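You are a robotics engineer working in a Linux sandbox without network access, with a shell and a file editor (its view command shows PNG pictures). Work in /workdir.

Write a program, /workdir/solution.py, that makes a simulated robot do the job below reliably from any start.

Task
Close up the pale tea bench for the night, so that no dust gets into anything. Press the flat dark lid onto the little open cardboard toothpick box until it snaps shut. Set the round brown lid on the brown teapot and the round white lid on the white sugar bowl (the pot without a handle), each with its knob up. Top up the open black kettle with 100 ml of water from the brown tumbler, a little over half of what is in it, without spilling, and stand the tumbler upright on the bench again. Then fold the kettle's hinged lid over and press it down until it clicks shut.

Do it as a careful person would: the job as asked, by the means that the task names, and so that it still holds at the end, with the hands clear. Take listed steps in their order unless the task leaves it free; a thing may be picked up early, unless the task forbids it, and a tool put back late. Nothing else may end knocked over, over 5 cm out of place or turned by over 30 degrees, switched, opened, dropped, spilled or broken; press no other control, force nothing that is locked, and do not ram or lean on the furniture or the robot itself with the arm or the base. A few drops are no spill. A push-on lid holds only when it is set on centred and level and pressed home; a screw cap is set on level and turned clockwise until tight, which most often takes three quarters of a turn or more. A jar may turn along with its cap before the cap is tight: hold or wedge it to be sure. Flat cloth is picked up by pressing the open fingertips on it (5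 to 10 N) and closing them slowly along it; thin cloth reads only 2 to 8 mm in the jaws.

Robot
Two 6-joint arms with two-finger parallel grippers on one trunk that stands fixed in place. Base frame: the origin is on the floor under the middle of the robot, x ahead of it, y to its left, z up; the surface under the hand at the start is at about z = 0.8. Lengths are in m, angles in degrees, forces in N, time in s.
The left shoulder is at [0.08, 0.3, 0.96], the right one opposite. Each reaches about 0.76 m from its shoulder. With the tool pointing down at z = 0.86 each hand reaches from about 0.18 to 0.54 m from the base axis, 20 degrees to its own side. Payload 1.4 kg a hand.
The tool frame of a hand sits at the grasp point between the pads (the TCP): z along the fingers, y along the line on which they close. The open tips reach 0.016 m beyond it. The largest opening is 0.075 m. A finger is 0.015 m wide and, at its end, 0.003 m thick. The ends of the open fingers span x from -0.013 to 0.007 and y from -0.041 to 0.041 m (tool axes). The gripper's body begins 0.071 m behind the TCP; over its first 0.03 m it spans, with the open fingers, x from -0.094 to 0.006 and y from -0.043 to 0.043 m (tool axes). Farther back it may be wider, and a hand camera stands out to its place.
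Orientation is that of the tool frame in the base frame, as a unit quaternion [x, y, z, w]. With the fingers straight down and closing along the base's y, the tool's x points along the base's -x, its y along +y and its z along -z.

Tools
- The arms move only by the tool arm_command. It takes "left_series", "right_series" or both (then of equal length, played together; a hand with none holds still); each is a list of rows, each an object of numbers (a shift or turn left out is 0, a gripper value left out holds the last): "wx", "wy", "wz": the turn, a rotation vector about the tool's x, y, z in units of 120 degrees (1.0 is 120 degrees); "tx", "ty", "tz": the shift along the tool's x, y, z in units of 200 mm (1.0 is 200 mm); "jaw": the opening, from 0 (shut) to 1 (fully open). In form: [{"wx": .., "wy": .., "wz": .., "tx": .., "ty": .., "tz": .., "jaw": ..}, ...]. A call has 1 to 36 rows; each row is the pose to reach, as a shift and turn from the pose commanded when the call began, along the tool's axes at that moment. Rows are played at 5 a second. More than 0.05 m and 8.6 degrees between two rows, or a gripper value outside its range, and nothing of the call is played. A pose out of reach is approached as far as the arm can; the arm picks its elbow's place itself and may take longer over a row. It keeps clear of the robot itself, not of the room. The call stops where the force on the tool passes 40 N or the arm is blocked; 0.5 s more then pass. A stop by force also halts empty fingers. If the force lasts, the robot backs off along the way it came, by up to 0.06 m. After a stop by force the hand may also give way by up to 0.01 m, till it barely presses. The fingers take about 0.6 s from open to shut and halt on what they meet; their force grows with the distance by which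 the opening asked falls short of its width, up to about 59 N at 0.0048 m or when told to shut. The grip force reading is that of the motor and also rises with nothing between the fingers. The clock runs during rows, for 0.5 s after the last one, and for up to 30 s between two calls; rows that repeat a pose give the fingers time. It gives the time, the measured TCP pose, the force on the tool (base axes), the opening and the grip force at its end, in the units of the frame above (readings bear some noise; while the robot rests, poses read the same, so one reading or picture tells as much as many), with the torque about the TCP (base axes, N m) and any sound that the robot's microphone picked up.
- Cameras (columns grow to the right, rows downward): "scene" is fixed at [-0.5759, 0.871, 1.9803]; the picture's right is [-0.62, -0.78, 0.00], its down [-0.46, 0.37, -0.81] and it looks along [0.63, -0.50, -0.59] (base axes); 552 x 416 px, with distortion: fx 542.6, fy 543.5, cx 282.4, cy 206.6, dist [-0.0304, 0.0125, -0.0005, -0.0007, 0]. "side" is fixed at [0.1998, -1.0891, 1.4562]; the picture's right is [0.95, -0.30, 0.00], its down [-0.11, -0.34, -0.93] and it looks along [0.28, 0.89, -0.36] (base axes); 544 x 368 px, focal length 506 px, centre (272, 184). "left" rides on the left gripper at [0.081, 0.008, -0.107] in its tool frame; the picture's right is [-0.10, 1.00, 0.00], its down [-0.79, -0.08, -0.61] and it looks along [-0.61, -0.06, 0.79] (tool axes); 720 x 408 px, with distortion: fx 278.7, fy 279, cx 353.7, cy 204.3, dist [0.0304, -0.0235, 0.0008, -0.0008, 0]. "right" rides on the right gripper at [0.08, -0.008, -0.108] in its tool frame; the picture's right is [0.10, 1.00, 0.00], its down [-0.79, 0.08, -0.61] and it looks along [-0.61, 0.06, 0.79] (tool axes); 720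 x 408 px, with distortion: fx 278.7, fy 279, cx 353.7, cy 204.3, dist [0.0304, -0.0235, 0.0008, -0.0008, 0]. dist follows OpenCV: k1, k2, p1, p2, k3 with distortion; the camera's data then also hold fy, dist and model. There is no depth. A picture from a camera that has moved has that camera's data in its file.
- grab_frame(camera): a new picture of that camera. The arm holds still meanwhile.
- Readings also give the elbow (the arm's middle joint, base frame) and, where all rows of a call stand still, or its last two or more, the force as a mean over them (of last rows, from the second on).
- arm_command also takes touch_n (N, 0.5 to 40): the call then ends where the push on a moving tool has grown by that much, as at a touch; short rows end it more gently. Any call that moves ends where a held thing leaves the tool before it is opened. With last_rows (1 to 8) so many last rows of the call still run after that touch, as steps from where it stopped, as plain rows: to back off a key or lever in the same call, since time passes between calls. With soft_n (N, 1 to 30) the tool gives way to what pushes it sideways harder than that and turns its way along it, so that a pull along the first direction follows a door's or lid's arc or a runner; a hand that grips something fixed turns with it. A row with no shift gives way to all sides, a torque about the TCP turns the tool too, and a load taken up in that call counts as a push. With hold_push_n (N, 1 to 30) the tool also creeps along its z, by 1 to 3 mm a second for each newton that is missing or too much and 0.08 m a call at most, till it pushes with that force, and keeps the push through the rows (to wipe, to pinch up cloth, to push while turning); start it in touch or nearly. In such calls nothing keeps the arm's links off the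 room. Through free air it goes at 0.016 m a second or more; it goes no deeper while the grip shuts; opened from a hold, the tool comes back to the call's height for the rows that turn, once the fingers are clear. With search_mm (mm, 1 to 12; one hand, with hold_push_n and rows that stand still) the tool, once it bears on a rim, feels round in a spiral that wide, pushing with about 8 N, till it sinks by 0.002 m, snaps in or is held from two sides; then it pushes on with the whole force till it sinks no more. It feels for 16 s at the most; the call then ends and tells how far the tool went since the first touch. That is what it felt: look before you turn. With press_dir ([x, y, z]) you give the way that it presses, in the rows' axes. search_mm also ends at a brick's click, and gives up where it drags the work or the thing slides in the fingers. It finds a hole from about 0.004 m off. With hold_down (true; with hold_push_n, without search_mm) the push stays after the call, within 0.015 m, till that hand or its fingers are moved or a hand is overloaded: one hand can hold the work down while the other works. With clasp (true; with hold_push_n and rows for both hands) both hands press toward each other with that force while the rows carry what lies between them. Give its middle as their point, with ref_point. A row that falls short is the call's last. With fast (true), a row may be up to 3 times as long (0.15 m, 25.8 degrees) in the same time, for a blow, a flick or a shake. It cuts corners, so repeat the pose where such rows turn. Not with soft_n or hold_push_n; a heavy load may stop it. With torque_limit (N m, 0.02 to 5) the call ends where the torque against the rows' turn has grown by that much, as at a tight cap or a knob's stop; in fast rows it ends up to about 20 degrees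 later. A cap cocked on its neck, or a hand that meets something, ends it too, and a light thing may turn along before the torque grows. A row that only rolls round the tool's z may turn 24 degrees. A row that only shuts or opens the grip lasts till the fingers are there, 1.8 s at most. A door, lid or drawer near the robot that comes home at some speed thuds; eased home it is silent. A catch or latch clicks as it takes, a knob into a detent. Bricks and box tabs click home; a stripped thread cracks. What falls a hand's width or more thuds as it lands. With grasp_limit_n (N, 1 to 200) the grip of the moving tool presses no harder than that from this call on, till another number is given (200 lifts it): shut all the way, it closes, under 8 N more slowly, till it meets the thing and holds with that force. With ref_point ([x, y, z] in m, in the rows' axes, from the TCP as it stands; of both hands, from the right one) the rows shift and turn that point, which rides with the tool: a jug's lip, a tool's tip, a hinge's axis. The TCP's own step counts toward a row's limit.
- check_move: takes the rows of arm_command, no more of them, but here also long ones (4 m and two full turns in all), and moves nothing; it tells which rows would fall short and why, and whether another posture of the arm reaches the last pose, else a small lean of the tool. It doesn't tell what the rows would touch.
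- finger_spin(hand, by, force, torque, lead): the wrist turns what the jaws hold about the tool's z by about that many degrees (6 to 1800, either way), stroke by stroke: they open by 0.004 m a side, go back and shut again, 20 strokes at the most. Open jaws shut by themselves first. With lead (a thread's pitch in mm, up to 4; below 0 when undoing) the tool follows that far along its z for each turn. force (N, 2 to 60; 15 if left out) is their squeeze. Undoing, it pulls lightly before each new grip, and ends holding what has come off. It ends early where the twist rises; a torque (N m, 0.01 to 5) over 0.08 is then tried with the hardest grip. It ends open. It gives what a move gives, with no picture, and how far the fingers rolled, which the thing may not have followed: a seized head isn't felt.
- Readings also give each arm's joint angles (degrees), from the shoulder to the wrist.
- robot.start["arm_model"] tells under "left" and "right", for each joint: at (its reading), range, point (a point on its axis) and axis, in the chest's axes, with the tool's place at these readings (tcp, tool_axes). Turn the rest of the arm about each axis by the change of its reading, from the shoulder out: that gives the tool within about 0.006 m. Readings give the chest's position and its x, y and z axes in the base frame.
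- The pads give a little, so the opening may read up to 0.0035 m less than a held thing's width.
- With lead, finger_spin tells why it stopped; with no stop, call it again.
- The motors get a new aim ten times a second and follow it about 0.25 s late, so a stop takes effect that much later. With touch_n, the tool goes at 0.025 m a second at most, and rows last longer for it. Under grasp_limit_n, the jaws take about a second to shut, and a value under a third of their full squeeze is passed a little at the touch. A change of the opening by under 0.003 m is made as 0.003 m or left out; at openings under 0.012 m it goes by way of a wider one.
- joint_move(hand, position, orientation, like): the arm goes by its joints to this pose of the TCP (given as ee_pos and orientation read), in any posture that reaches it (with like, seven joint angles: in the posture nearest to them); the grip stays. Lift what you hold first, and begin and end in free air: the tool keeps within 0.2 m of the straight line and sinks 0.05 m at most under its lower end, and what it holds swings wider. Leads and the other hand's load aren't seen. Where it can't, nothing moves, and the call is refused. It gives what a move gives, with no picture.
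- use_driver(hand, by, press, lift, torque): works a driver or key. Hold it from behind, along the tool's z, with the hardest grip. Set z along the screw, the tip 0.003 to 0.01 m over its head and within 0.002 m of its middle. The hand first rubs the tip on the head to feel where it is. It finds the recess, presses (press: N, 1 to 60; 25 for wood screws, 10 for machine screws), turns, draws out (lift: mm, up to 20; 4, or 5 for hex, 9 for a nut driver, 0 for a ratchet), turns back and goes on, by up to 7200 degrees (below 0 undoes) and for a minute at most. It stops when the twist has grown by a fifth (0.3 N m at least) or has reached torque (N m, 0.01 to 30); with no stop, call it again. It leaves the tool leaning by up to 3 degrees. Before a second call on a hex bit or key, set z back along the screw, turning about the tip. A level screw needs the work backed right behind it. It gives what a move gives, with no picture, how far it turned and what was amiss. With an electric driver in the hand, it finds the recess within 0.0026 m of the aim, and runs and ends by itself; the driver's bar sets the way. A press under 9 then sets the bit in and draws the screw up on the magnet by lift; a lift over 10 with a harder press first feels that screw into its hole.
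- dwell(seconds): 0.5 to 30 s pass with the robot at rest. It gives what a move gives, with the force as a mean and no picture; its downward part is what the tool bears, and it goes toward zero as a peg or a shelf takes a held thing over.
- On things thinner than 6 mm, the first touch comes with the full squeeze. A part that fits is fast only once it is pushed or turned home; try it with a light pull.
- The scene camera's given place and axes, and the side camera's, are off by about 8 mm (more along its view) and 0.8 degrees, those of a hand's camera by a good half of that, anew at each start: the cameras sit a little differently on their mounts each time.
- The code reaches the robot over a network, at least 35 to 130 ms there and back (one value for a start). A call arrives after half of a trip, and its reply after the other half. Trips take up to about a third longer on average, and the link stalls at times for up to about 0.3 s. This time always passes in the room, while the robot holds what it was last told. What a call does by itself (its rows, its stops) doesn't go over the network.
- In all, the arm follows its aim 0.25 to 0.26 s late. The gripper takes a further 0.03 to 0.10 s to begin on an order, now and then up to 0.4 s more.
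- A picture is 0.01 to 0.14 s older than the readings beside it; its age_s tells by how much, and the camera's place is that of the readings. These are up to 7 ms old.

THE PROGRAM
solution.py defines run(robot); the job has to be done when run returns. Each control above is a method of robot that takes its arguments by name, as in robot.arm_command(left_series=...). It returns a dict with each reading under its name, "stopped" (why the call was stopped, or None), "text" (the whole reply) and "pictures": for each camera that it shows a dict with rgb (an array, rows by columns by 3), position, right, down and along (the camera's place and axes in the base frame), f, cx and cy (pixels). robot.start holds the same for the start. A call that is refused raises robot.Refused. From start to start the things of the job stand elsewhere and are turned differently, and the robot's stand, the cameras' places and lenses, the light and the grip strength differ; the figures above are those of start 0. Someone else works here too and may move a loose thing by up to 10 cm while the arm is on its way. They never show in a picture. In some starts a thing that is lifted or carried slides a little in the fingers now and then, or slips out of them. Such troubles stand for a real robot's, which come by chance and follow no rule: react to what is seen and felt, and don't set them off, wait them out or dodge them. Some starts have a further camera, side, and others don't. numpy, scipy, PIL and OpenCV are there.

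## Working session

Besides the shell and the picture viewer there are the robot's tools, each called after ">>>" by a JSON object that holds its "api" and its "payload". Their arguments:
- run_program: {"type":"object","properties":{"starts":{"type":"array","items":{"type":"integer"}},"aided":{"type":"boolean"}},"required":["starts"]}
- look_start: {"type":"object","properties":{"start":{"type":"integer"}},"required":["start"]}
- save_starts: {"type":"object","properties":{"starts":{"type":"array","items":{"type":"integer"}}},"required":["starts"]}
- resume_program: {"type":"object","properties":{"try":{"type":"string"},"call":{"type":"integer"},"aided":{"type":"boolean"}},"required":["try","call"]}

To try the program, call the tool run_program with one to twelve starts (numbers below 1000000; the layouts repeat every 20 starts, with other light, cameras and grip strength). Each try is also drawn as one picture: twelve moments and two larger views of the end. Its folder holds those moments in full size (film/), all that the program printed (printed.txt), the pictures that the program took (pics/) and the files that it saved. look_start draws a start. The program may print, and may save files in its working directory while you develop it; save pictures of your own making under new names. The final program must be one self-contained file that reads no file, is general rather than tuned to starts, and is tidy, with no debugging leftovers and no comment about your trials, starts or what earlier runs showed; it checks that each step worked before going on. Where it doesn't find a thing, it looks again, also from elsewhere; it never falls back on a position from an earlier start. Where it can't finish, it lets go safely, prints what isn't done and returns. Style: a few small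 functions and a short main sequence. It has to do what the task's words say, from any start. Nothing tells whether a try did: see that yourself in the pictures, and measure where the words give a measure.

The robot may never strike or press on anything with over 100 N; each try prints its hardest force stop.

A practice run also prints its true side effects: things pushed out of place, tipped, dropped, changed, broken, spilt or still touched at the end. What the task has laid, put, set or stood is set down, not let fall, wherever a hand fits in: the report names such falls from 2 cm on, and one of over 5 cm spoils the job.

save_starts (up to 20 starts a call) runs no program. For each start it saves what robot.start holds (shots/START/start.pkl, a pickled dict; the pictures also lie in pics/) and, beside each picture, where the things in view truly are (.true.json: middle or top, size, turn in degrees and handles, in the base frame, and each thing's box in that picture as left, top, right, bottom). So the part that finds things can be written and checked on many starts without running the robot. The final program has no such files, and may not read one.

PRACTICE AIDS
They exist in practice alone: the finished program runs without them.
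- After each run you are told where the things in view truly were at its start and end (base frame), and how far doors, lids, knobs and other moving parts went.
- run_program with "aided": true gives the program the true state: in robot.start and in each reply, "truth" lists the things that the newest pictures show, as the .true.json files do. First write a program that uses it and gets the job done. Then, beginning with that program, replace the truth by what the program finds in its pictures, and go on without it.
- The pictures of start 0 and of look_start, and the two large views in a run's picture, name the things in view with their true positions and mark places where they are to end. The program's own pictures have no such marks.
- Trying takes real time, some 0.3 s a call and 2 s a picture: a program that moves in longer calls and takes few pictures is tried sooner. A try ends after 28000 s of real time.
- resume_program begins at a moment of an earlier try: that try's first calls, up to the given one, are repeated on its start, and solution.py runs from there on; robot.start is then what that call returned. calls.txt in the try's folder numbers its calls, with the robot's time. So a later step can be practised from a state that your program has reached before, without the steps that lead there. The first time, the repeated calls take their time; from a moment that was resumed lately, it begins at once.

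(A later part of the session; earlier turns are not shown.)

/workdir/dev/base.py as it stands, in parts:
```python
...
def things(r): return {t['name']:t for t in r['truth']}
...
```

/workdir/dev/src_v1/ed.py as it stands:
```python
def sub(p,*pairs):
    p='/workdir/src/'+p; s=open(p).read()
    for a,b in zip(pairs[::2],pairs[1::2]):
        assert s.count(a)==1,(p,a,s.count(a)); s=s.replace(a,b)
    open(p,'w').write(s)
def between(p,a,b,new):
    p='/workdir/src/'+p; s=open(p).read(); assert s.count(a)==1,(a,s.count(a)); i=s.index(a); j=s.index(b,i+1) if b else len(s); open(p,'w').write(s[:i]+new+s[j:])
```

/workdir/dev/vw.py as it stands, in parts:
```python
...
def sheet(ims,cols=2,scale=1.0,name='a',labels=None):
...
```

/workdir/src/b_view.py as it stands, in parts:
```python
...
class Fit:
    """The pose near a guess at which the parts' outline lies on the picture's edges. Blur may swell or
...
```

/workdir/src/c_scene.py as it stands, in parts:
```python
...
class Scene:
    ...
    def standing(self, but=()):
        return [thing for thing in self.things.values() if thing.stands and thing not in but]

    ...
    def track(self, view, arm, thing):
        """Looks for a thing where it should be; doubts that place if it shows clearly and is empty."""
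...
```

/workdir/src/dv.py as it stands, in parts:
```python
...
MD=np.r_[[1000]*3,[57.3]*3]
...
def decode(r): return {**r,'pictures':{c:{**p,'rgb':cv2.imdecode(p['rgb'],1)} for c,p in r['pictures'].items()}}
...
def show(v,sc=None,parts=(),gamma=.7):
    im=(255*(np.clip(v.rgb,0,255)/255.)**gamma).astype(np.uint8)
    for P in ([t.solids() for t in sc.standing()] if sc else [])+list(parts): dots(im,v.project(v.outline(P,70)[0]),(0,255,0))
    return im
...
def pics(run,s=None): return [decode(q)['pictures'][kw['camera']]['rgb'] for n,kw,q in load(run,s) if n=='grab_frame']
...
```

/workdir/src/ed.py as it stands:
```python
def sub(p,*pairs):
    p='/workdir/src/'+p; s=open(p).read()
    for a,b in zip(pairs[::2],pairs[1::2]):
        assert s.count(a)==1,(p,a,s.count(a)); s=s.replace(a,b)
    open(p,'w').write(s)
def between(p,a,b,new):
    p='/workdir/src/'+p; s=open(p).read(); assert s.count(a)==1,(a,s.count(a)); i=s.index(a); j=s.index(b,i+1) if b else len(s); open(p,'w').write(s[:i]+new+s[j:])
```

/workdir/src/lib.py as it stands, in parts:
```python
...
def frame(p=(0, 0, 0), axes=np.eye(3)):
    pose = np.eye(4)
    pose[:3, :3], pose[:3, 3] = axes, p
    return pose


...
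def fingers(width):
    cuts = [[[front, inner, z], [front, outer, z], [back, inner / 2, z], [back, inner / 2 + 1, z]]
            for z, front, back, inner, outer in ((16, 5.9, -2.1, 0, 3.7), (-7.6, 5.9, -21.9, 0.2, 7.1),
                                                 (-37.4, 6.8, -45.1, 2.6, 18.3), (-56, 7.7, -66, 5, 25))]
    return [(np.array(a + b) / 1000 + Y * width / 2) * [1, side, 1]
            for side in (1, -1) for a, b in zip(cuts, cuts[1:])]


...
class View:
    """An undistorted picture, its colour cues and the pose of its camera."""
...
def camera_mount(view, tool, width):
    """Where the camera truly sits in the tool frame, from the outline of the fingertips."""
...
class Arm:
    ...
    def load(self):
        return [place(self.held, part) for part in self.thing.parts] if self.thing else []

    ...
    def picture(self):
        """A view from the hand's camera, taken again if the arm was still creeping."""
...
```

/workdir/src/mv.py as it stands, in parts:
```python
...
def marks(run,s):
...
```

```bash
cd /workdir/src; cat mv.py t26.py tr.py rel.py dv.py; python3 mv.py 31 13 15 19 22 25 63 66
```

```text
"mv.py run start i j k... : pictures with overlays of the marks (state before the picture is used) and after"
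from dv import *
def marks(run,s):
    L=load(run,s); r=Fake(L[0][2]); sc=Scene(); arms={x:Arm(r,sc,x) for x in('left','right')}; T={t['name']:t for t in r.start.get('truth',[])}; n=0
    for name,kw,q in L[1:]:
        if name=='mark':
            sc.state=q['state'].copy(); sc.cov=q['cov'].astype(float); n+=1
            for a,qq,w in zip(sc.arms,q['q'],q['w']): a.q=qq; a.width=w; a.thing=None
            for a,l in zip(sc.arms,q.get('lash',[0,0])): a.lash=l
            a=arms[q['side']]; a.thing=q['thing'] and sc.things[q['thing']]; a.held=q['held']
            if q['lid']!=sc.lid_angle: sc.swing_lid(q['lid'])
            for k,(st,su,lo,np_) in q['flags'].items():
                t=sc.things[k]; t.stands,t.sure,t.loose=st,su,lo
                if np_>len(t.parts):
                    l,h={'box':('box lid',.013),'teapot':('teapot lid',.087),'sugar bowl':('sugar lid',.058)}[k]; cover(t,sc.things[l],h)
            yield n,sc,a,T
        else:
            for t in q.get('truth',[]) or []: T[t['name']]=t
            if name=='grab_frame': r.frame=q
def overlay(sc,a,g=.5,knob=False):
    v=a.picture(); im=show(v,sc,[t.detail.solids() for t in sc.standing() if t.detail],gamma=g)
    if a.thing: dots(im,v.project(v.outline([place(a.pose,p) for p in a.load],70)[0]),(255,0,0))
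    return im
if __name__=='__main__':
    run,s=sys.argv[1:3]; want=list(map(int,sys.argv[3:])); ims=[]
    for n,sc,a,T in marks(run,s):
        if n in want:
            im=overlay(sc,a,knob=True); cv2.putText(im,str(n)+a.side[0],(5,20),0,.7,(255,255,0),2); ims.append(im)
        elif a.bench_colour is None: a.picture()
    sheet(ims,2)
"zoom on base mouth: t26.py run:start:pic:thing ..."
from mv import *
ims=[]
for arg in sys.argv[1:]:
    r,s,p,nm=arg.split(':')
    for n,sc,a,T in marks(r,s):
        if a.bench_colour is None: a.picture()
        if n==int(p):
            v=a.picture(); t=sc.things[nm]; d=t.detail or t
            if t is a.thing: t.solids=lambda: [place(a.pose,p) for p in a.load]
            pass; uv=v.project(v.outline(d.solids(),30)[0]); c=uv.mean(0); k=4
            im=(255*(np.clip(v.rgb,0,255)/255.)**.7).astype(np.uint8); M=np.array([[k,0,360-k*c[0]],[0,k,204-k*c[1]]]); im=cv2.warpAffine(im,M,(720,408),flags=cv2.INTER_CUBIC)
            dots(im,uv@M[:,:2].T+M[:,2],(255,0,0)); dots(im,v.project(v.outline(t.solids(),40)[0])@M[:,:2].T+M[:,2],(0,255,0)); cv2.putText(im,arg,(5,20),0,.6,(255,255,0),1); ims.append(im); break
sheet(ims,2)
"tr.py run start [names]: changes of the truth through a run"
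from dv import *
L=load(*sys.argv[1:3]); last={}; n=0; p=0; held=None
for name,kw,q in L:
    if name=='mark': held=q['thing']; continue
    n+=name!='start'; p+=name=='grab_frame'
    for t in q.get('truth',[]) or []:
        if 'centre' not in t: continue
        k=t['name']; v=np.r_[np.array(t['centre'])*1000,t.get('yaw',0),t.get('tilt',0)]
        if len(sys.argv)>3 and not any(s in k for s in sys.argv[3:]): continue
        if k in last and np.abs(v-last[k]).max()>.5: print(n,'p%d'%p,k,v,v-last[k])
        last[k]=v
"rel.py run start from to lidname basename: true relative pose (base's frame) through calls"
from dv import *
run,s,i,j,ln,bn=sys.argv[1:7]; T={}; b0=None
for n,a,kw,q in moves(load(run,s)):
    for t in q.get('truth',[]) or []: T[t['name']]=t
    if int(i)<=n<=int(j):
        l,b=T[NAMES[ln]],T[NAMES[bn]]; b0=b0 or (np.array(b['centre']),a.reading[:3,3]); R=spin(-Z*np.radians(b['yaw']))
        print(n,a.side[0],R@(np.array(l['centre'])-b['centre'])*1000,(l['yaw']-b['yaw']+90)%180-90,l['tilt'],b['tilt'],'box',R@(b['centre']-b0[0])*1000,b['yaw'],'| read',R@(a.reading[:3,3]-b0[1])*1000,R@(gap(a.reading,a.command)*MD)[:3],R@a.force,[l for l in q['text'].splitlines() if l.startswith('heard')])
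import sys,glob,pickle,time; sys.path.insert(0,'/workdir/dev')
from lib import *
from vw import sheet,plot
np.set_printoptions(precision=1,suppress=True,linewidth=200)
NAMES={'kettle':'kettle base','teapot':'brown teapot','tumbler':'smoked tumbler','teapot lid':'teapot lid','sugar lid':'sugar bowl lid','sugar bowl':'sugar bowl','box lid':'toothpick box lid','box':'empty toothpick box'}
MD=np.r_[[1000]*3,[57.3]*3]
def folder(run,s=None): return sorted(glob.glob(f'/workdir/runs/{int(run):03d}_start{"*" if s is None else s}'))
def load(run,s=None): return pickle.load(open(folder(run,s)[0]+'/log.pkl','rb'))
def runstarts(run): return sorted(int(d.split('start')[1]) for d in folder(run))
def decode(r): return {**r,'pictures':{c:{**p,'rgb':cv2.imdecode(p['rgb'],1)} for c,p in r['pictures'].items()}}
class Fake:
    def __init__(s,st): s.start=st
    def dwell(s,seconds): return None
    def grab_frame(s,camera): return decode(s.frame)
_read=Arm.read
Arm.read=lambda a,r: r and _read(a,r)
def replay(L):
    "yields (scene, arm, truth) at each picture; arm.picture() gives it"
    r=Fake(L[0][2]); sc=Scene(); arms={s:Arm(r,sc,s) for s in('left','right')}; T={t['name']:t for t in r.start.get('truth',[])}
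    for name,kw,q in L[1:]:
        if name=='mark': continue
        for t in q.get('truth',[]) or []: T[t['name']]=t
        if name=='grab_frame':
            if kw['camera'] in arms: r.frame=q; yield sc,arms[kw['camera']],T
        elif 'left_ee_pos' in q:
            for a in arms.values(): a.read(q)
def dots(im,uv,col):
    for u,v in uv:
        if abs(u)<900 and abs(v)<900: cv2.circle(im,(int(u*16),int(v*16)),12,col,-1,cv2.LINE_AA,4)
def show(v,sc=None,parts=(),gamma=.7):
    im=(255*(np.clip(v.rgb,0,255)/255.)**gamma).astype(np.uint8)
    for P in ([t.solids() for t in sc.standing()] if sc else [])+list(parts): dots(im,v.project(v.outline(P,70)[0]),(0,255,0))
    return im
def terr(t,T):
    u=T.get(NAMES[t.name])
    if not u: return np.full(3,np.nan)
    c=np.array(u['centre'][:2]); 
    if t.name=='teapot': c=c+.003*np.array([np.cos(np.radians(u['yaw'])),np.sin(np.radians(u['yaw']))])
    dy=(np.degrees(t.scene.state[t.slot][2])-u['yaw']+t.period/2)%t.period-t.period/2 if t.period else 0
    return np.r_[(t.pose[:2,3]-c)*1000,dy]
def pics(run,s=None): return [decode(q)['pictures'][kw['camera']]['rgb'] for n,kw,q in load(run,s) if n=='grab_frame']
def gam(i,g=.6): return (255*(i/255.)**g).astype(np.uint8)
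def moves(L):
    "yields (index, arm, kw, reply) after each arm_command, with arm.command tracked"
    r=Fake(L[0][2]); sc=Scene(); arms={s:Arm(r,sc,s) for s in('left','right')}; n=0
    for name,kw,q in L[1:]:
        if name=='mark': continue
        n+=1
        if 'left_ee_pos' in q:
            for a in arms.values(): a.read(q)
        for s,a in arms.items():
            if name=='arm_command' and s+'_series' in kw:
                w=kw[s+'_series'][-1]; a.command=a.reading if q['stopped'] else a.command@nudge(np.eye(4),np.array([w[k] for k in('tx','ty','tz','wx','wy','wz')])*np.repeat([.2,np.radians(120)],3)); yield n,a,kw,q
```

View /workdir/view/a.png

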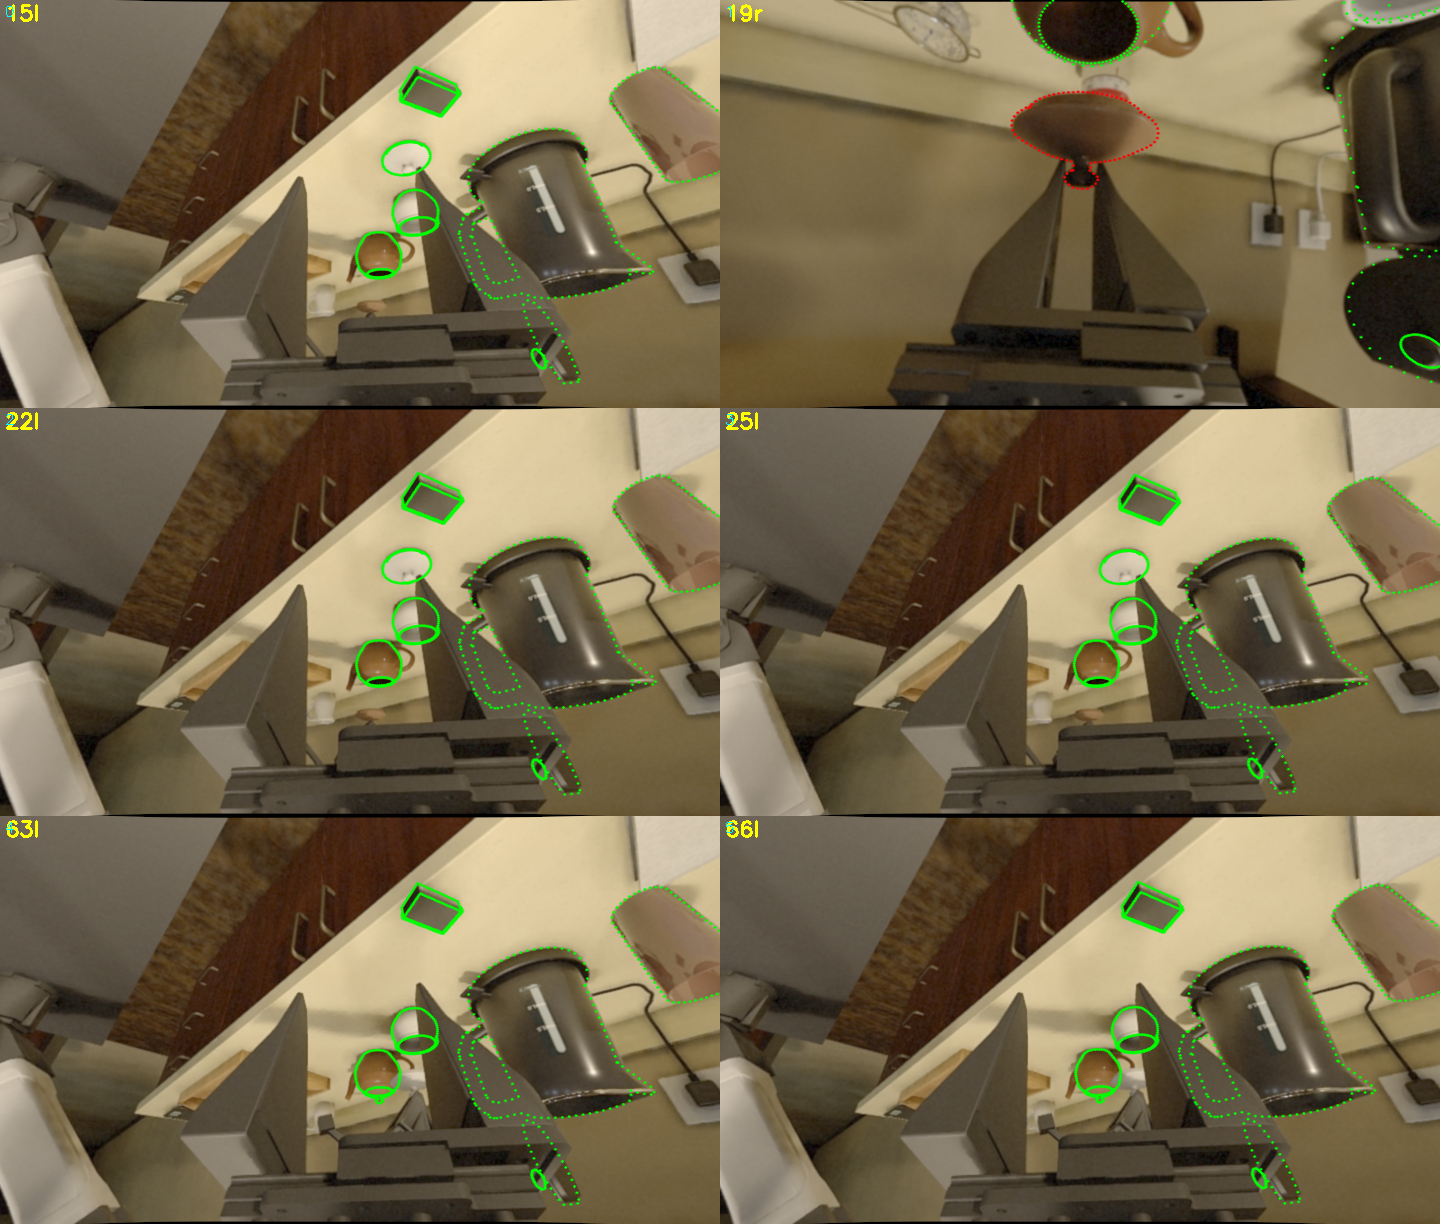

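```bash
cd /workdir/src; PYTHONPATH=. python3 -c "
from ed import *
sub('mv.py',\"sc.cov=q['cov'].astype(float); n+=1\",\"sc.cov=q['cov'].astype(float)\",\"if name=='grab_frame': r.frame=q\",\"if name=='grab_frame': r.frame=q; n+=1\")
"; python3 mv.py 31 13 15 18 22 25 63 66
```

```text
(no output)
```

View /workdir/view/a.png

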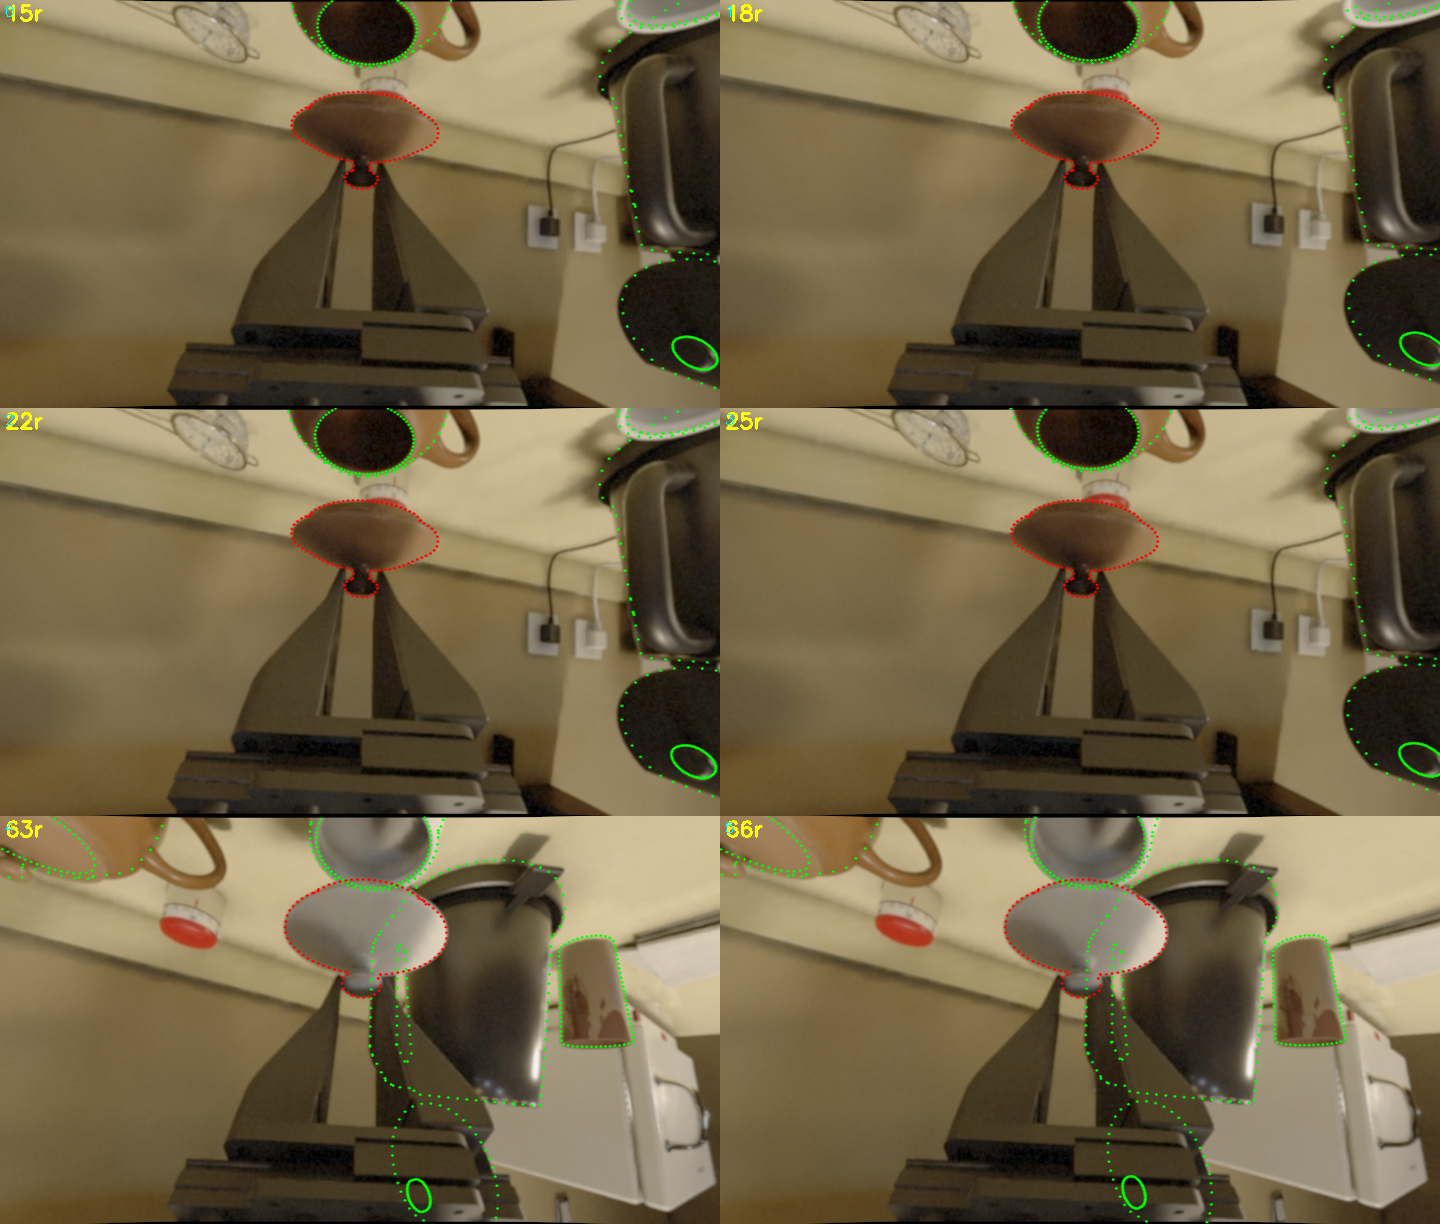

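```bash
cd /workdir/src; cat > t35.py <<'EOF'
"t35.py run start thing pics...: fit figures of track"
from mv import *
run,s,nm=sys.argv[1:4]; want=list(map(int,sys.argv[4:]))
_good=Fit.good
def good(f,q,sh):
    print('   q%.2f sh%.2f strain%.1f'%(f.quality,f.shown,f.strain),f.step*MD); return _good(f,q,sh)
for n,sc,a,T in marks(run,s):
    if a.bench_colour is None: a.picture()
    if n in want:
        v=a.picture(); t=sc.things[nm]; print(n,'f',v.f,v.centre,'mount',a.mount[:3,3]*1000)
        for o in sc.standing([t]): sc.track(v,a,o)
        sc.cov[t.slot,t.slot]+=np.array([.002,.002,.03*bool(t.period)])**2
        Fit.good=good
        for sh in (t.detail,t):
            if sh: sc.track(v,a,sh)
        Fit.good=_good
EOF
python3 t35.py 31 13 teapot 15 18 22 25 28 38; python3 t35.py 31 13 "sugar bowl" 59 63 66 70 83 87; python3 t35.py 31 7 teapot 14 15 16 17
```

```text
15 f 278.7 [353.7 204.3] mount [  71.3   -9.9 -103.9]
   q0.59 sh0.72 strain1.1 [ 1.8 -0.5  1.3 -0.1 -0.6  0. ]
   q0.90 sh0.38 strain0.2 [ 0.7  0.   0.5  0.  -0.1  0. ]
18 f 278.7 [353.7 204.3] mount [  71.3   -9.9 -103.9]
   q0.66 sh0.69 strain0.9 [ 2.4  1.   1.2  0.1 -0.4  0. ]
   q0.88 sh0.38 strain0.0 [-0.  0.  0. -0. -0. -0.]
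22 f 278.7 [353.7 204.3] mount [  71.3   -9.9 -103.9]
   q0.61 sh0.72 strain1.0 [ 0.3 -0.5  0.2 -0.1 -0.5 -0. ]
   q0.89 sh0.38 strain0.2 [-0.4  0.1 -0.3 -0.   0.  -0. ]
25 f 278.7 [353.7 204.3] mount [  71.3   -9.9 -103.9]
   q0.54 sh0.65 strain0.6 [ 0.6  0.5  0.  -0.1 -0.3  0. ]
   q0.86 sh0.35 strain0.2 [-0.3  0.5 -0.1  0.   0.   0. ]
28 f 278.7 [353.7 204.3] mount [  71.3   -9.9 -103.9]
   q0.58 sh0.74 strain1.2 [ 1.7  0.6  1.3 -0.  -0.6  0. ]
   q0.87 sh0.38 strain0.5 [ 0.8  0.8  0.7  0.  -0.1  0. ]
38 f 278.7 [353.7 204.3] mount [  71.3   -9.9 -103.9]
   q0.64 sh0.68 strain0.5 [ 0.8  0.6  0.1  0.  -0.2  0. ]
   q0.89 sh0.37 strain0.0 [-0.  0. -0. -0. -0. -0.]
59 f 278.7 [353.7 204.3] mount [  71.3   -9.9 -103.9]
   q0.78 sh0.52 strain0.3 [ 0.1 -0.4 -0.2 -0.  -0.   0. ]
   q0.91 sh0.35 strain0.3 [-0.   0.2 -0.1 -0.  -0.  -0. ]
63 f 278.7 [353.7 204.3] mount [  71.3   -9.9 -103.9]
   q0.93 sh0.38 strain0.4 [ 0.7  0.8 -0.3 -0.  -0.   0. ]
   q0.96 sh0.27 strain0.3 [-0.3  0.7 -0.2  0.   0.  -0. ]
66 f 278.7 [353.7 204.3] mount [  71.3   -9.9 -103.9]
   q0.95 sh0.39 strain0.4 [ 0.4  0.8 -0.3 -0.  -0.   0. ]
   q0.96 sh0.27 strain0.4 [-0.5  0.8 -0.3  0.   0.  -0. ]
70 f 278.7 [353.7 204.3] mount [  71.3   -9.9 -103.9]
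   q0.91 sh0.38 strain0.3 [ 0.6  0.3  0.1 -0.1 -0.1  0. ]
   q0.99 sh0.27 strain0.2 [-0.1  0.6 -0.2  0.   0.  -0. ]
83 f 278.7 [353.7 204.3] mount [  71.3   -9.9 -103.9]
   q0.87 sh0.63 strain0.6 [ 1.5 -0.3  0.1 -0.  -0.1  0.1]
   q0.93 sh0.42 strain0.2 [ 0.   0.1  0.  -0.  -0.   0. ]
87 f 278.7 [353.7 204.3] mount [  71.3   -9.9 -103.9]
   q0.80 sh0.56 strain2.3 [-1.8 -3.9  2.6 -0.3 -0.3  0. ]
   q0.48 sh0.38 strain0.3 [-0.1  0.1  0.1 -0.  -0.  -0. ]
14 f 278.7 [353.7 204.3] mount [  84.    -7.9 -115.8]
   q0.97 sh0.89 strain0.5 [-1.2 -0.7 -0.3 -0.1  0.3  0. ]
   q0.82 sh0.52 strain0.3 [ 0.1  0.1  0.2  0.  -0.   0. ]
15 f 278.7 [353.7 204.3] mount [  84.    -7.9 -115.8]
   q0.95 sh0.89 strain0.4 [-0.1 -0.2  0.1 -0.   0.2 -0. ]
   q0.84 sh0.52 strain0.3 [ 0.1  0.1  0.1 -0.   0.   0. ]
16 f 278.7 [353.7 204.3] mount [  84.    -7.9 -115.8]
   q0.00 sh0.00 strain0.0 [0. 0. 0. 0. 0. 0.]
   q0.00 sh0.00 strain0.0 [0. 0. 0. 0. 0. 0.]
17 f 278.7 [353.7 204.3] mount [  84.    -7.9 -115.8]
   q0.00 sh0.00 strain0.0 [0. 0. 0. 0. 0. 0.]
   q0.00 sh0.00 strain0.0 [0. 0. 0. 0. 0. 0.]
```

```bash
cd /workdir/src; python3 tr.py 31 12 lid teapot | head -60; python3 mv.py 31 12 8 13 71 77 79 82
```

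```text
28 p6 brown teapot [ 507. -151.  847.  -10.    0.] [42. 68.  0. -3.  0.]
36 p8 teapot lid [325. -66. 816. 103.   0.] [ 5. -3.  0.  0.  0.]
38 p8 teapot lid [323. -68. 841. 103.   0.] [-2. -2. 25.  0.  0.]
39 p8 teapot lid [ 496. -217.  981.   73.    1.] [ 173. -149.  140.  -30.    1.]
42 p9 teapot lid [ 496. -217.  981.   73.    2.] [0. 0. 0. 0. 1.]
46 p10 teapot lid [ 252. -146. 1019.   97.    6.] [-244.   71.   38.   24.    4.]
49 p11 teapot lid [ 272. -300.  993.   60.    2.] [  20. -154.  -26.  -37.   -4.]
50 p11 teapot lid [ 544. -164.  957.   59.    1.] [272. 136. -36.  -1.  -1.]
51 p11 teapot lid [ 570. -151.  991.   60.   11.] [26. 13. 34.  1. 10.]
52 p11 teapot lid [ 554. -156.  989.   60.    7.] [-16.  -5.  -2.   0.  -4.]
53 p11 teapot lid [ 546. -159.  971.   60.    3.] [ -8.  -3. -18.   0.  -4.]
55 p12 teapot lid [ 546. -159.  972.   60.    3.] [0. 0. 1. 0. 0.]
60 p14 teapot lid [621. -58. 817. 170. 138.] [  75.  101. -155.  110.  135.]
61 p14 teapot lid [621. -71. 817. 142. 138.] [  0. -13.   0. -28.   0.]
260 p71 sugar bowl lid [ 347.   88.  818. -156.    0.] [ 2.  2.  0. -1.  0.]
263 p71 sugar bowl lid [ 347.   89.  818. -156.    0.] [0. 1. 0. 0. 0.]
270 p71 sugar bowl lid [ 354.   87.  818. -156.    0.] [ 7. -2.  0.  0.  0.]
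271 p71 sugar bowl lid [ 355.   87.  818. -156.    0.] [1. 0. 0. 0. 0.]
272 p71 sugar bowl lid [ 359.   92.  818. -159.    0.] [ 4.  5.  0. -3.  0.]
292 p75 sugar bowl lid [ 360.   93.  818. -159.    0.] [1. 1. 0. 0. 0.]
293 p75 sugar bowl lid [ 360.   94.  818. -159.    0.] [0. 1. 0. 0. 0.]
303 p75 sugar bowl lid [ 367.   91.  818. -159.    0.] [ 7. -3.  0.  0.  0.]
305 p75 sugar bowl lid [ 357.   76.  821. -159.    5.] [-10. -15.   3.   0.   5.]
306 p75 sugar bowl lid [ 482.   25.  956. -174.    0.] [125. -51. 135. -15.  -5.]
307 p76 sugar bowl lid [ 481.   25.  956. -174.    0.] [-1.  0.  0.  0.  0.]
308 p76 sugar bowl lid [ 482.   25.  956. -174.    0.] [1. 0. 0. 0. 0.]
310 p77 sugar bowl lid [ 482.   25.  956. -173.    0.] [0. 0. 0. 1. 0.]
313 p78 sugar bowl lid [ 323. -153.  967.  167.   29.] [-159. -178.   11.  340.   29.]
316 p79 sugar bowl lid [ 326. -154.  840.  168.   29.] [   3.   -1. -127.    1.    0.]
318 p80 sugar bowl lid [ 326. -154.  839.  168.   29.] [ 0.  0. -1.  0.  0.]
319 p80 sugar bowl lid [ 351. -224.  911.  153.   30.] [ 25. -70.  72. -15.   1.]
323 p81 sugar bowl lid [ 351. -224.  941.  153.   30.] [ 0.  0. 30.  0.  0.]
324 p81 sugar bowl lid [ 366.   86.  865. -155.    1.] [  15.  310.  -76. -308.  -29.]
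327 p82 sugar bowl lid [ 358.   89.  860. -152.    3.] [-8.  3. -5.  3.  2.]
328 p82 sugar bowl lid [ 358.   85.  850. -153.    3.] [  0.  -4. -10.  -1.   0.]
329 p82 sugar bowl lid [ 359.   85.  844. -153.    3.] [ 1.  0. -6.  0.  0.]
330 p82 sugar bowl lid [ 358.   86.  838. -152.    4.] [-1.  1. -6.  1.  1.]
331 p82 sugar bowl lid [ 359.   87.  834. -153.    3.] [ 1.  1. -4. -1. -1.]
332 p82 sugar bowl lid [ 358.   87.  829. -152.    3.] [-1.  0. -5.  1.  0.]
333 p82 sugar bowl lid [ 358.   85.  824. -153.    3.] [ 0. -2. -5. -1.  0.]
334 p82 sugar bowl lid [ 359.   87.  820. -153.    3.] [ 1.  2. -4.  0.  0.]
336 p82 sugar bowl lid [ 359.   87.  818. -153.    0.] [ 0.  0. -2.  0. -3.]
360 p88 sugar bowl lid [ 360.   88.  818. -153.    0.] [1. 1. 0. 0. 0.]
361 p88 sugar bowl lid [ 362.   90.  818. -153.    0.] [2. 2. 0. 0. 0.]
362 p88 sugar bowl lid [ 362.   91.  818. -154.    0.] [ 0.  1.  0. -1.  0.]
367 p88 sugar bowl lid [ 363.   91.  818. -154.    0.] [1. 0. 0. 0. 0.]
368 p88 sugar bowl lid [ 363.   91.  818. -153.    0.] [0. 0. 0. 1. 0.]
371 p88 sugar bowl lid [ 368.   87.  818. -153.    0.] [ 5. -4.  0.  0.  0.]
373 p88 sugar bowl lid [ 358.   68.  820. -154.    3.] [-10. -19.   2.  -1.   3.]
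374 p88 sugar bowl lid [ 481.   29.  955. -167.    6.] [123. -39. 135. -13.   3.]
375 p88 sugar bowl lid [ 487.   26.  954. -168.    5.] [ 6. -3. -1. -1. -1.]
382 p91 sugar bowl lid [ 326. -149.  963.  175.   23.] [-161. -175.    9.  343.   18.]
385 p92 sugar bowl lid [ 327. -152.  838.  175.   24.] [   1.   -3. -125.    0.    1.]
387 p93 sugar bowl lid [ 326. -152.  838.  175.   24.] [-1.  0.  0.  0.  0.]
388 p93 sugar bowl lid [ 356. -224.  908.  160.   24.] [ 30. -72.  70. -15.   0.]
392 p94 sugar bowl lid [ 299. -230.  818.  153.    0.] [-57.  -6. -90.  -7. -24.]
539 p114 kettle lid [ 541.  209. 1039.    0.    0.] [  0.  44. -33.   0.   0.]
540 p114 kettle lid [ 540.  215. 1016.    0.    0.] [ -1.   6. -23.   0.   0.]
541 p114 kettle lid [ 540.  215. 1015.    0.    0.] [ 0.  0. -1.  0.  0.]
```

View /workdir/view/a.png

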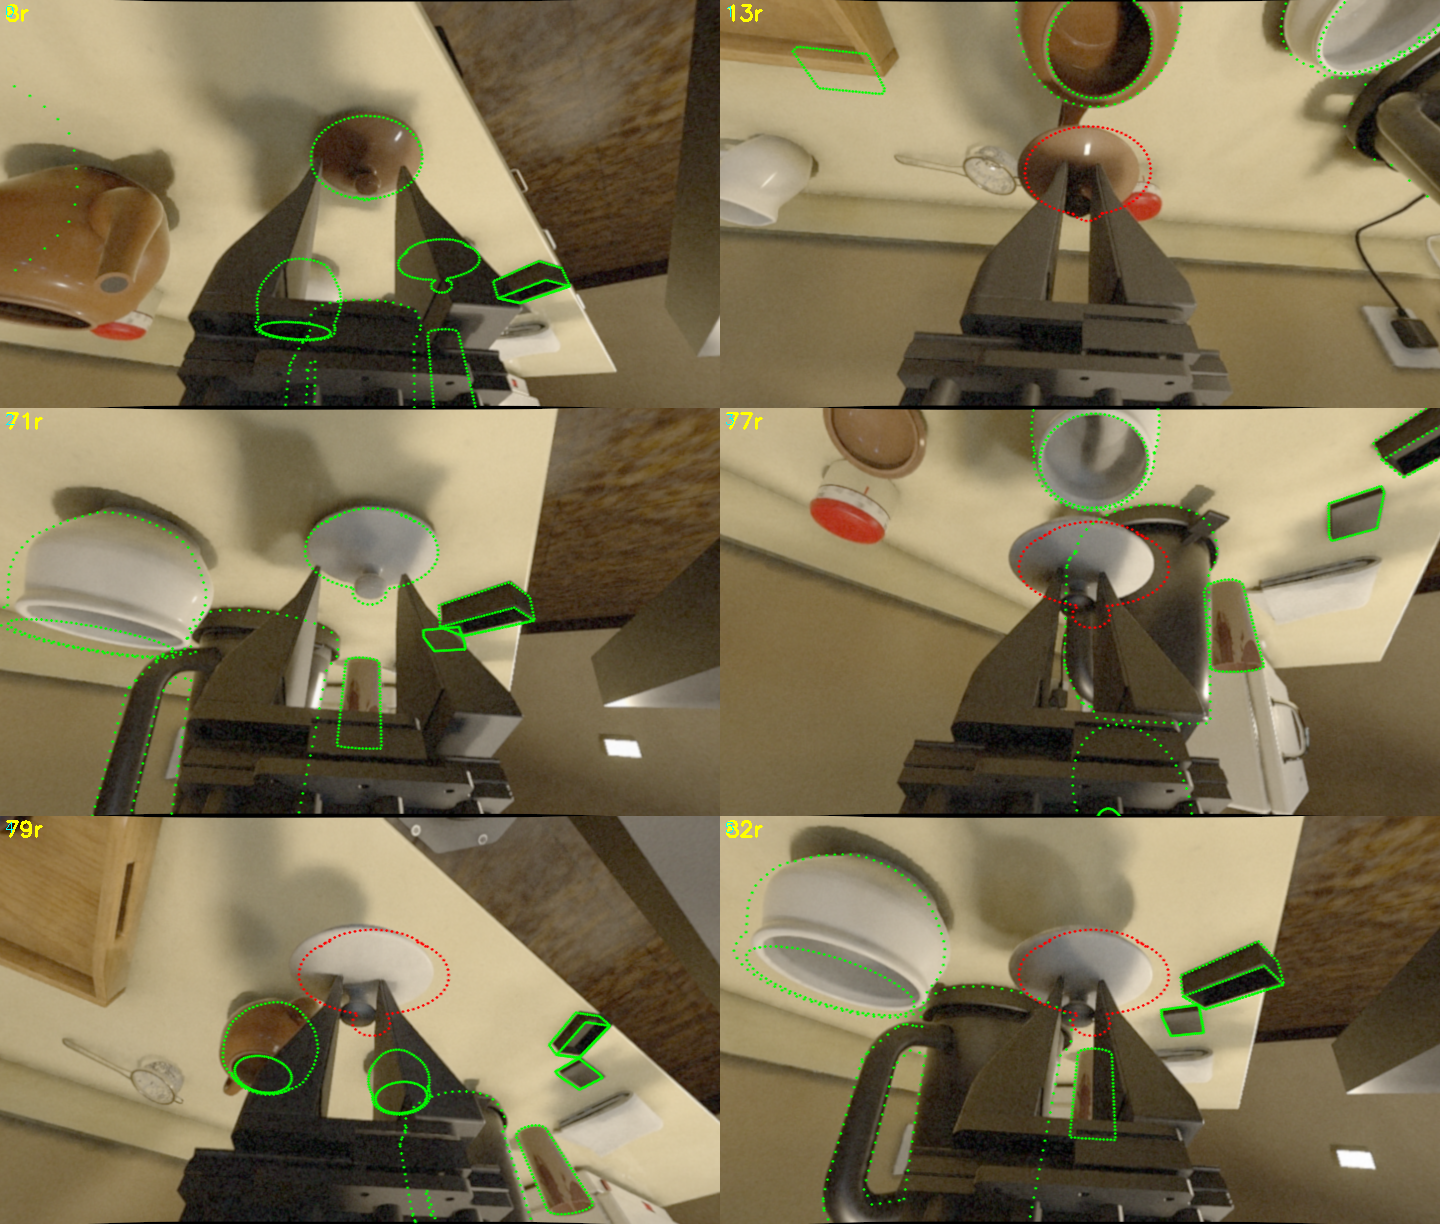

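```bash
cd /workdir/src; cat > t36.py <<'EOF'
"mount fit: start picture vs. survey pictures"
from dv import *
import lib
FITS=[]
_F=lib.Fit
class F(_F):
    def __init__(s,*a,**k): _F.__init__(s,*a,**k); FITS.append(s)
lib.Fit=F
ims=[]
for arg in sys.argv[1:]:
    run,s=arg.split(':'); L=load(run,s); st=L[0][2]
    for side in('left','right'):
        rd=frame(st[side+'_ee_pos'],Rotation.from_quat(st[side+'_orientation']).as_matrix())
        v=View(st['pictures'][side]); m=camera_mount(v,rd,st[side+'_grip_width']); o=[f'{m[:3,3]*1000} q{FITS[-1].quality:.2f}']
        v.pose=m; ims.append(show(v,None,[fingers(st[side+'_grip_width'])]))
        k=0
        for i,(name,kw,q) in enumerate(L):
            if name=='grab_frame' and kw['camera']==side and k<3:
                d=L[i+1][2]; k+=1; rd=frame(d[side+'_ee_pos'],Rotation.from_quat(d[side+'_orientation']).as_matrix())
                m=camera_mount(View(decode(q)['pictures'][side]),rd,d[side+'_grip_width']); o.append(f'{m[:3,3]*1000} q{FITS[-1].quality:.2f}')
        print(arg,side[0],*o)
sheet(ims[:6],2)
EOF
python3 t36.py 31:12 31:13 31:11 31:7 31:8 31:9 31:10 31:14 24:3 24:4 24:5 24:6
```

```text
31:12 l [  83.9   11.1 -108.8] q0.84 [  83.5   10.8 -109.3] q0.73 [  84.9   11.5 -112.6] q0.61 [  83.9   11.2 -109.1] q0.82
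31:12 r [  88.   -16.7 -101.2] q0.19 [  73.7   -9.6 -107.8] q0.82 [  73.7   -9.7 -108. ] q0.74 [  72.7   -8.9 -104.9] q0.59
31:13 l [  79.1    5.3 -106.9] q0.82 [  79.1    5.6 -106.8] q0.66 [  79.2    5.4 -107.1] q0.66 [  79.3    5.5 -106.9] q0.79
31:13 r [  71.3   -9.9 -103.9] q0.74 [  71.2   -9.7 -103.8] q0.68 [  71.1   -9.8 -103.8] q0.69 [  83.2   -3.  -120.1] q0.50
31:11 l [  76.9   11.4 -109. ] q0.80 [  77.4   12.  -111. ] q0.57 [  76.9   11.4 -109. ] q0.81 [  77.2   11.4 -109.4] q0.64
31:11 r [  84.4   -7.  -107.2] q0.81 [  84.3   -6.9 -106.7] q0.80 [  84.6   -6.8 -107.3] q0.80 [  81.7   -5.7 -103.5] q0.60
31:7 l [  78.     6.3 -107.1] q0.80 [  78.2    6.4 -107.4] q0.51 [  78.     6.1 -107.1] q0.74 [  78.1    6.3 -107.6] q0.73
31:7 r [  84.    -7.9 -115.8] q0.83 [  83.8   -7.7 -115.7] q0.83 [  83.9   -7.6 -115.6] q0.85 [  83.5   -7.7 -114.9] q0.70
31:8 l [ 76.2   4.6 -98.4] q0.78 [  82.3    8.1 -108.2] q0.43 [ 76.3   4.8 -98.6] q0.68 [ 76.4   4.8 -98.5] q0.76
31:8 r [  86.5   -4.9 -113.1] q0.64 [  86.4   -4.2 -113.2] q0.81 [  86.5   -4.8 -113.1] q0.82 [  86.6   -4.6 -113.1] q0.80
31:9 l [  85.6   10.4 -107.3] q0.84 [  85.8   10.4 -107.5] q0.62 [  85.6   10.3 -107.1] q0.82 [  85.6   10.5 -107.3] q0.67
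31:9 r [ 76.3  -5.6 -97.8] q0.73 [ 76.6  -5.4 -97.6] q0.72 [ 76.4  -5.5 -97.8] q0.86 [ 76.4  -5.9 -97.7] q0.85
31:10 l [  77.4    6.  -104.3] q0.84 [  77.5    5.9 -104.6] q0.57 [  77.4    5.8 -104.3] q0.82 [  77.3    5.9 -104.7] q0.66
31:10 r [  78.5  -10.8 -111.6] q0.83 [  78.8  -10.2 -111.9] q0.61 [  77.    -9.8 -106.3] q0.59 [  77.2  -10.4 -108.4] q0.52
31:14 l [  76.     3.  -105.5] q0.79 [  77.3    4.  -112.7] q0.33 [  76.     2.9 -105.9] q0.69 [  76.2    2.7 -106.7] q0.61
31:14 r [  88.4  -11.  -108.2] q0.65 [  88.2  -11.  -108.4] q0.57 [  88.2  -10.9 -108.3] q0.85 [  87.5  -10.6 -106.3] q0.63Traceback (most recent call last):
  File "/workdir/src/t36.py", line 19, in <module>
    d=L[i+1][2]; k+=1; rd=frame(d[side+'_ee_pos'],Rotation.from_quat(d[side+'_orientation']).as_matrix())
                                ~^^^^^^^^^^^^^^^^
KeyError: 'left_ee_pos'
```

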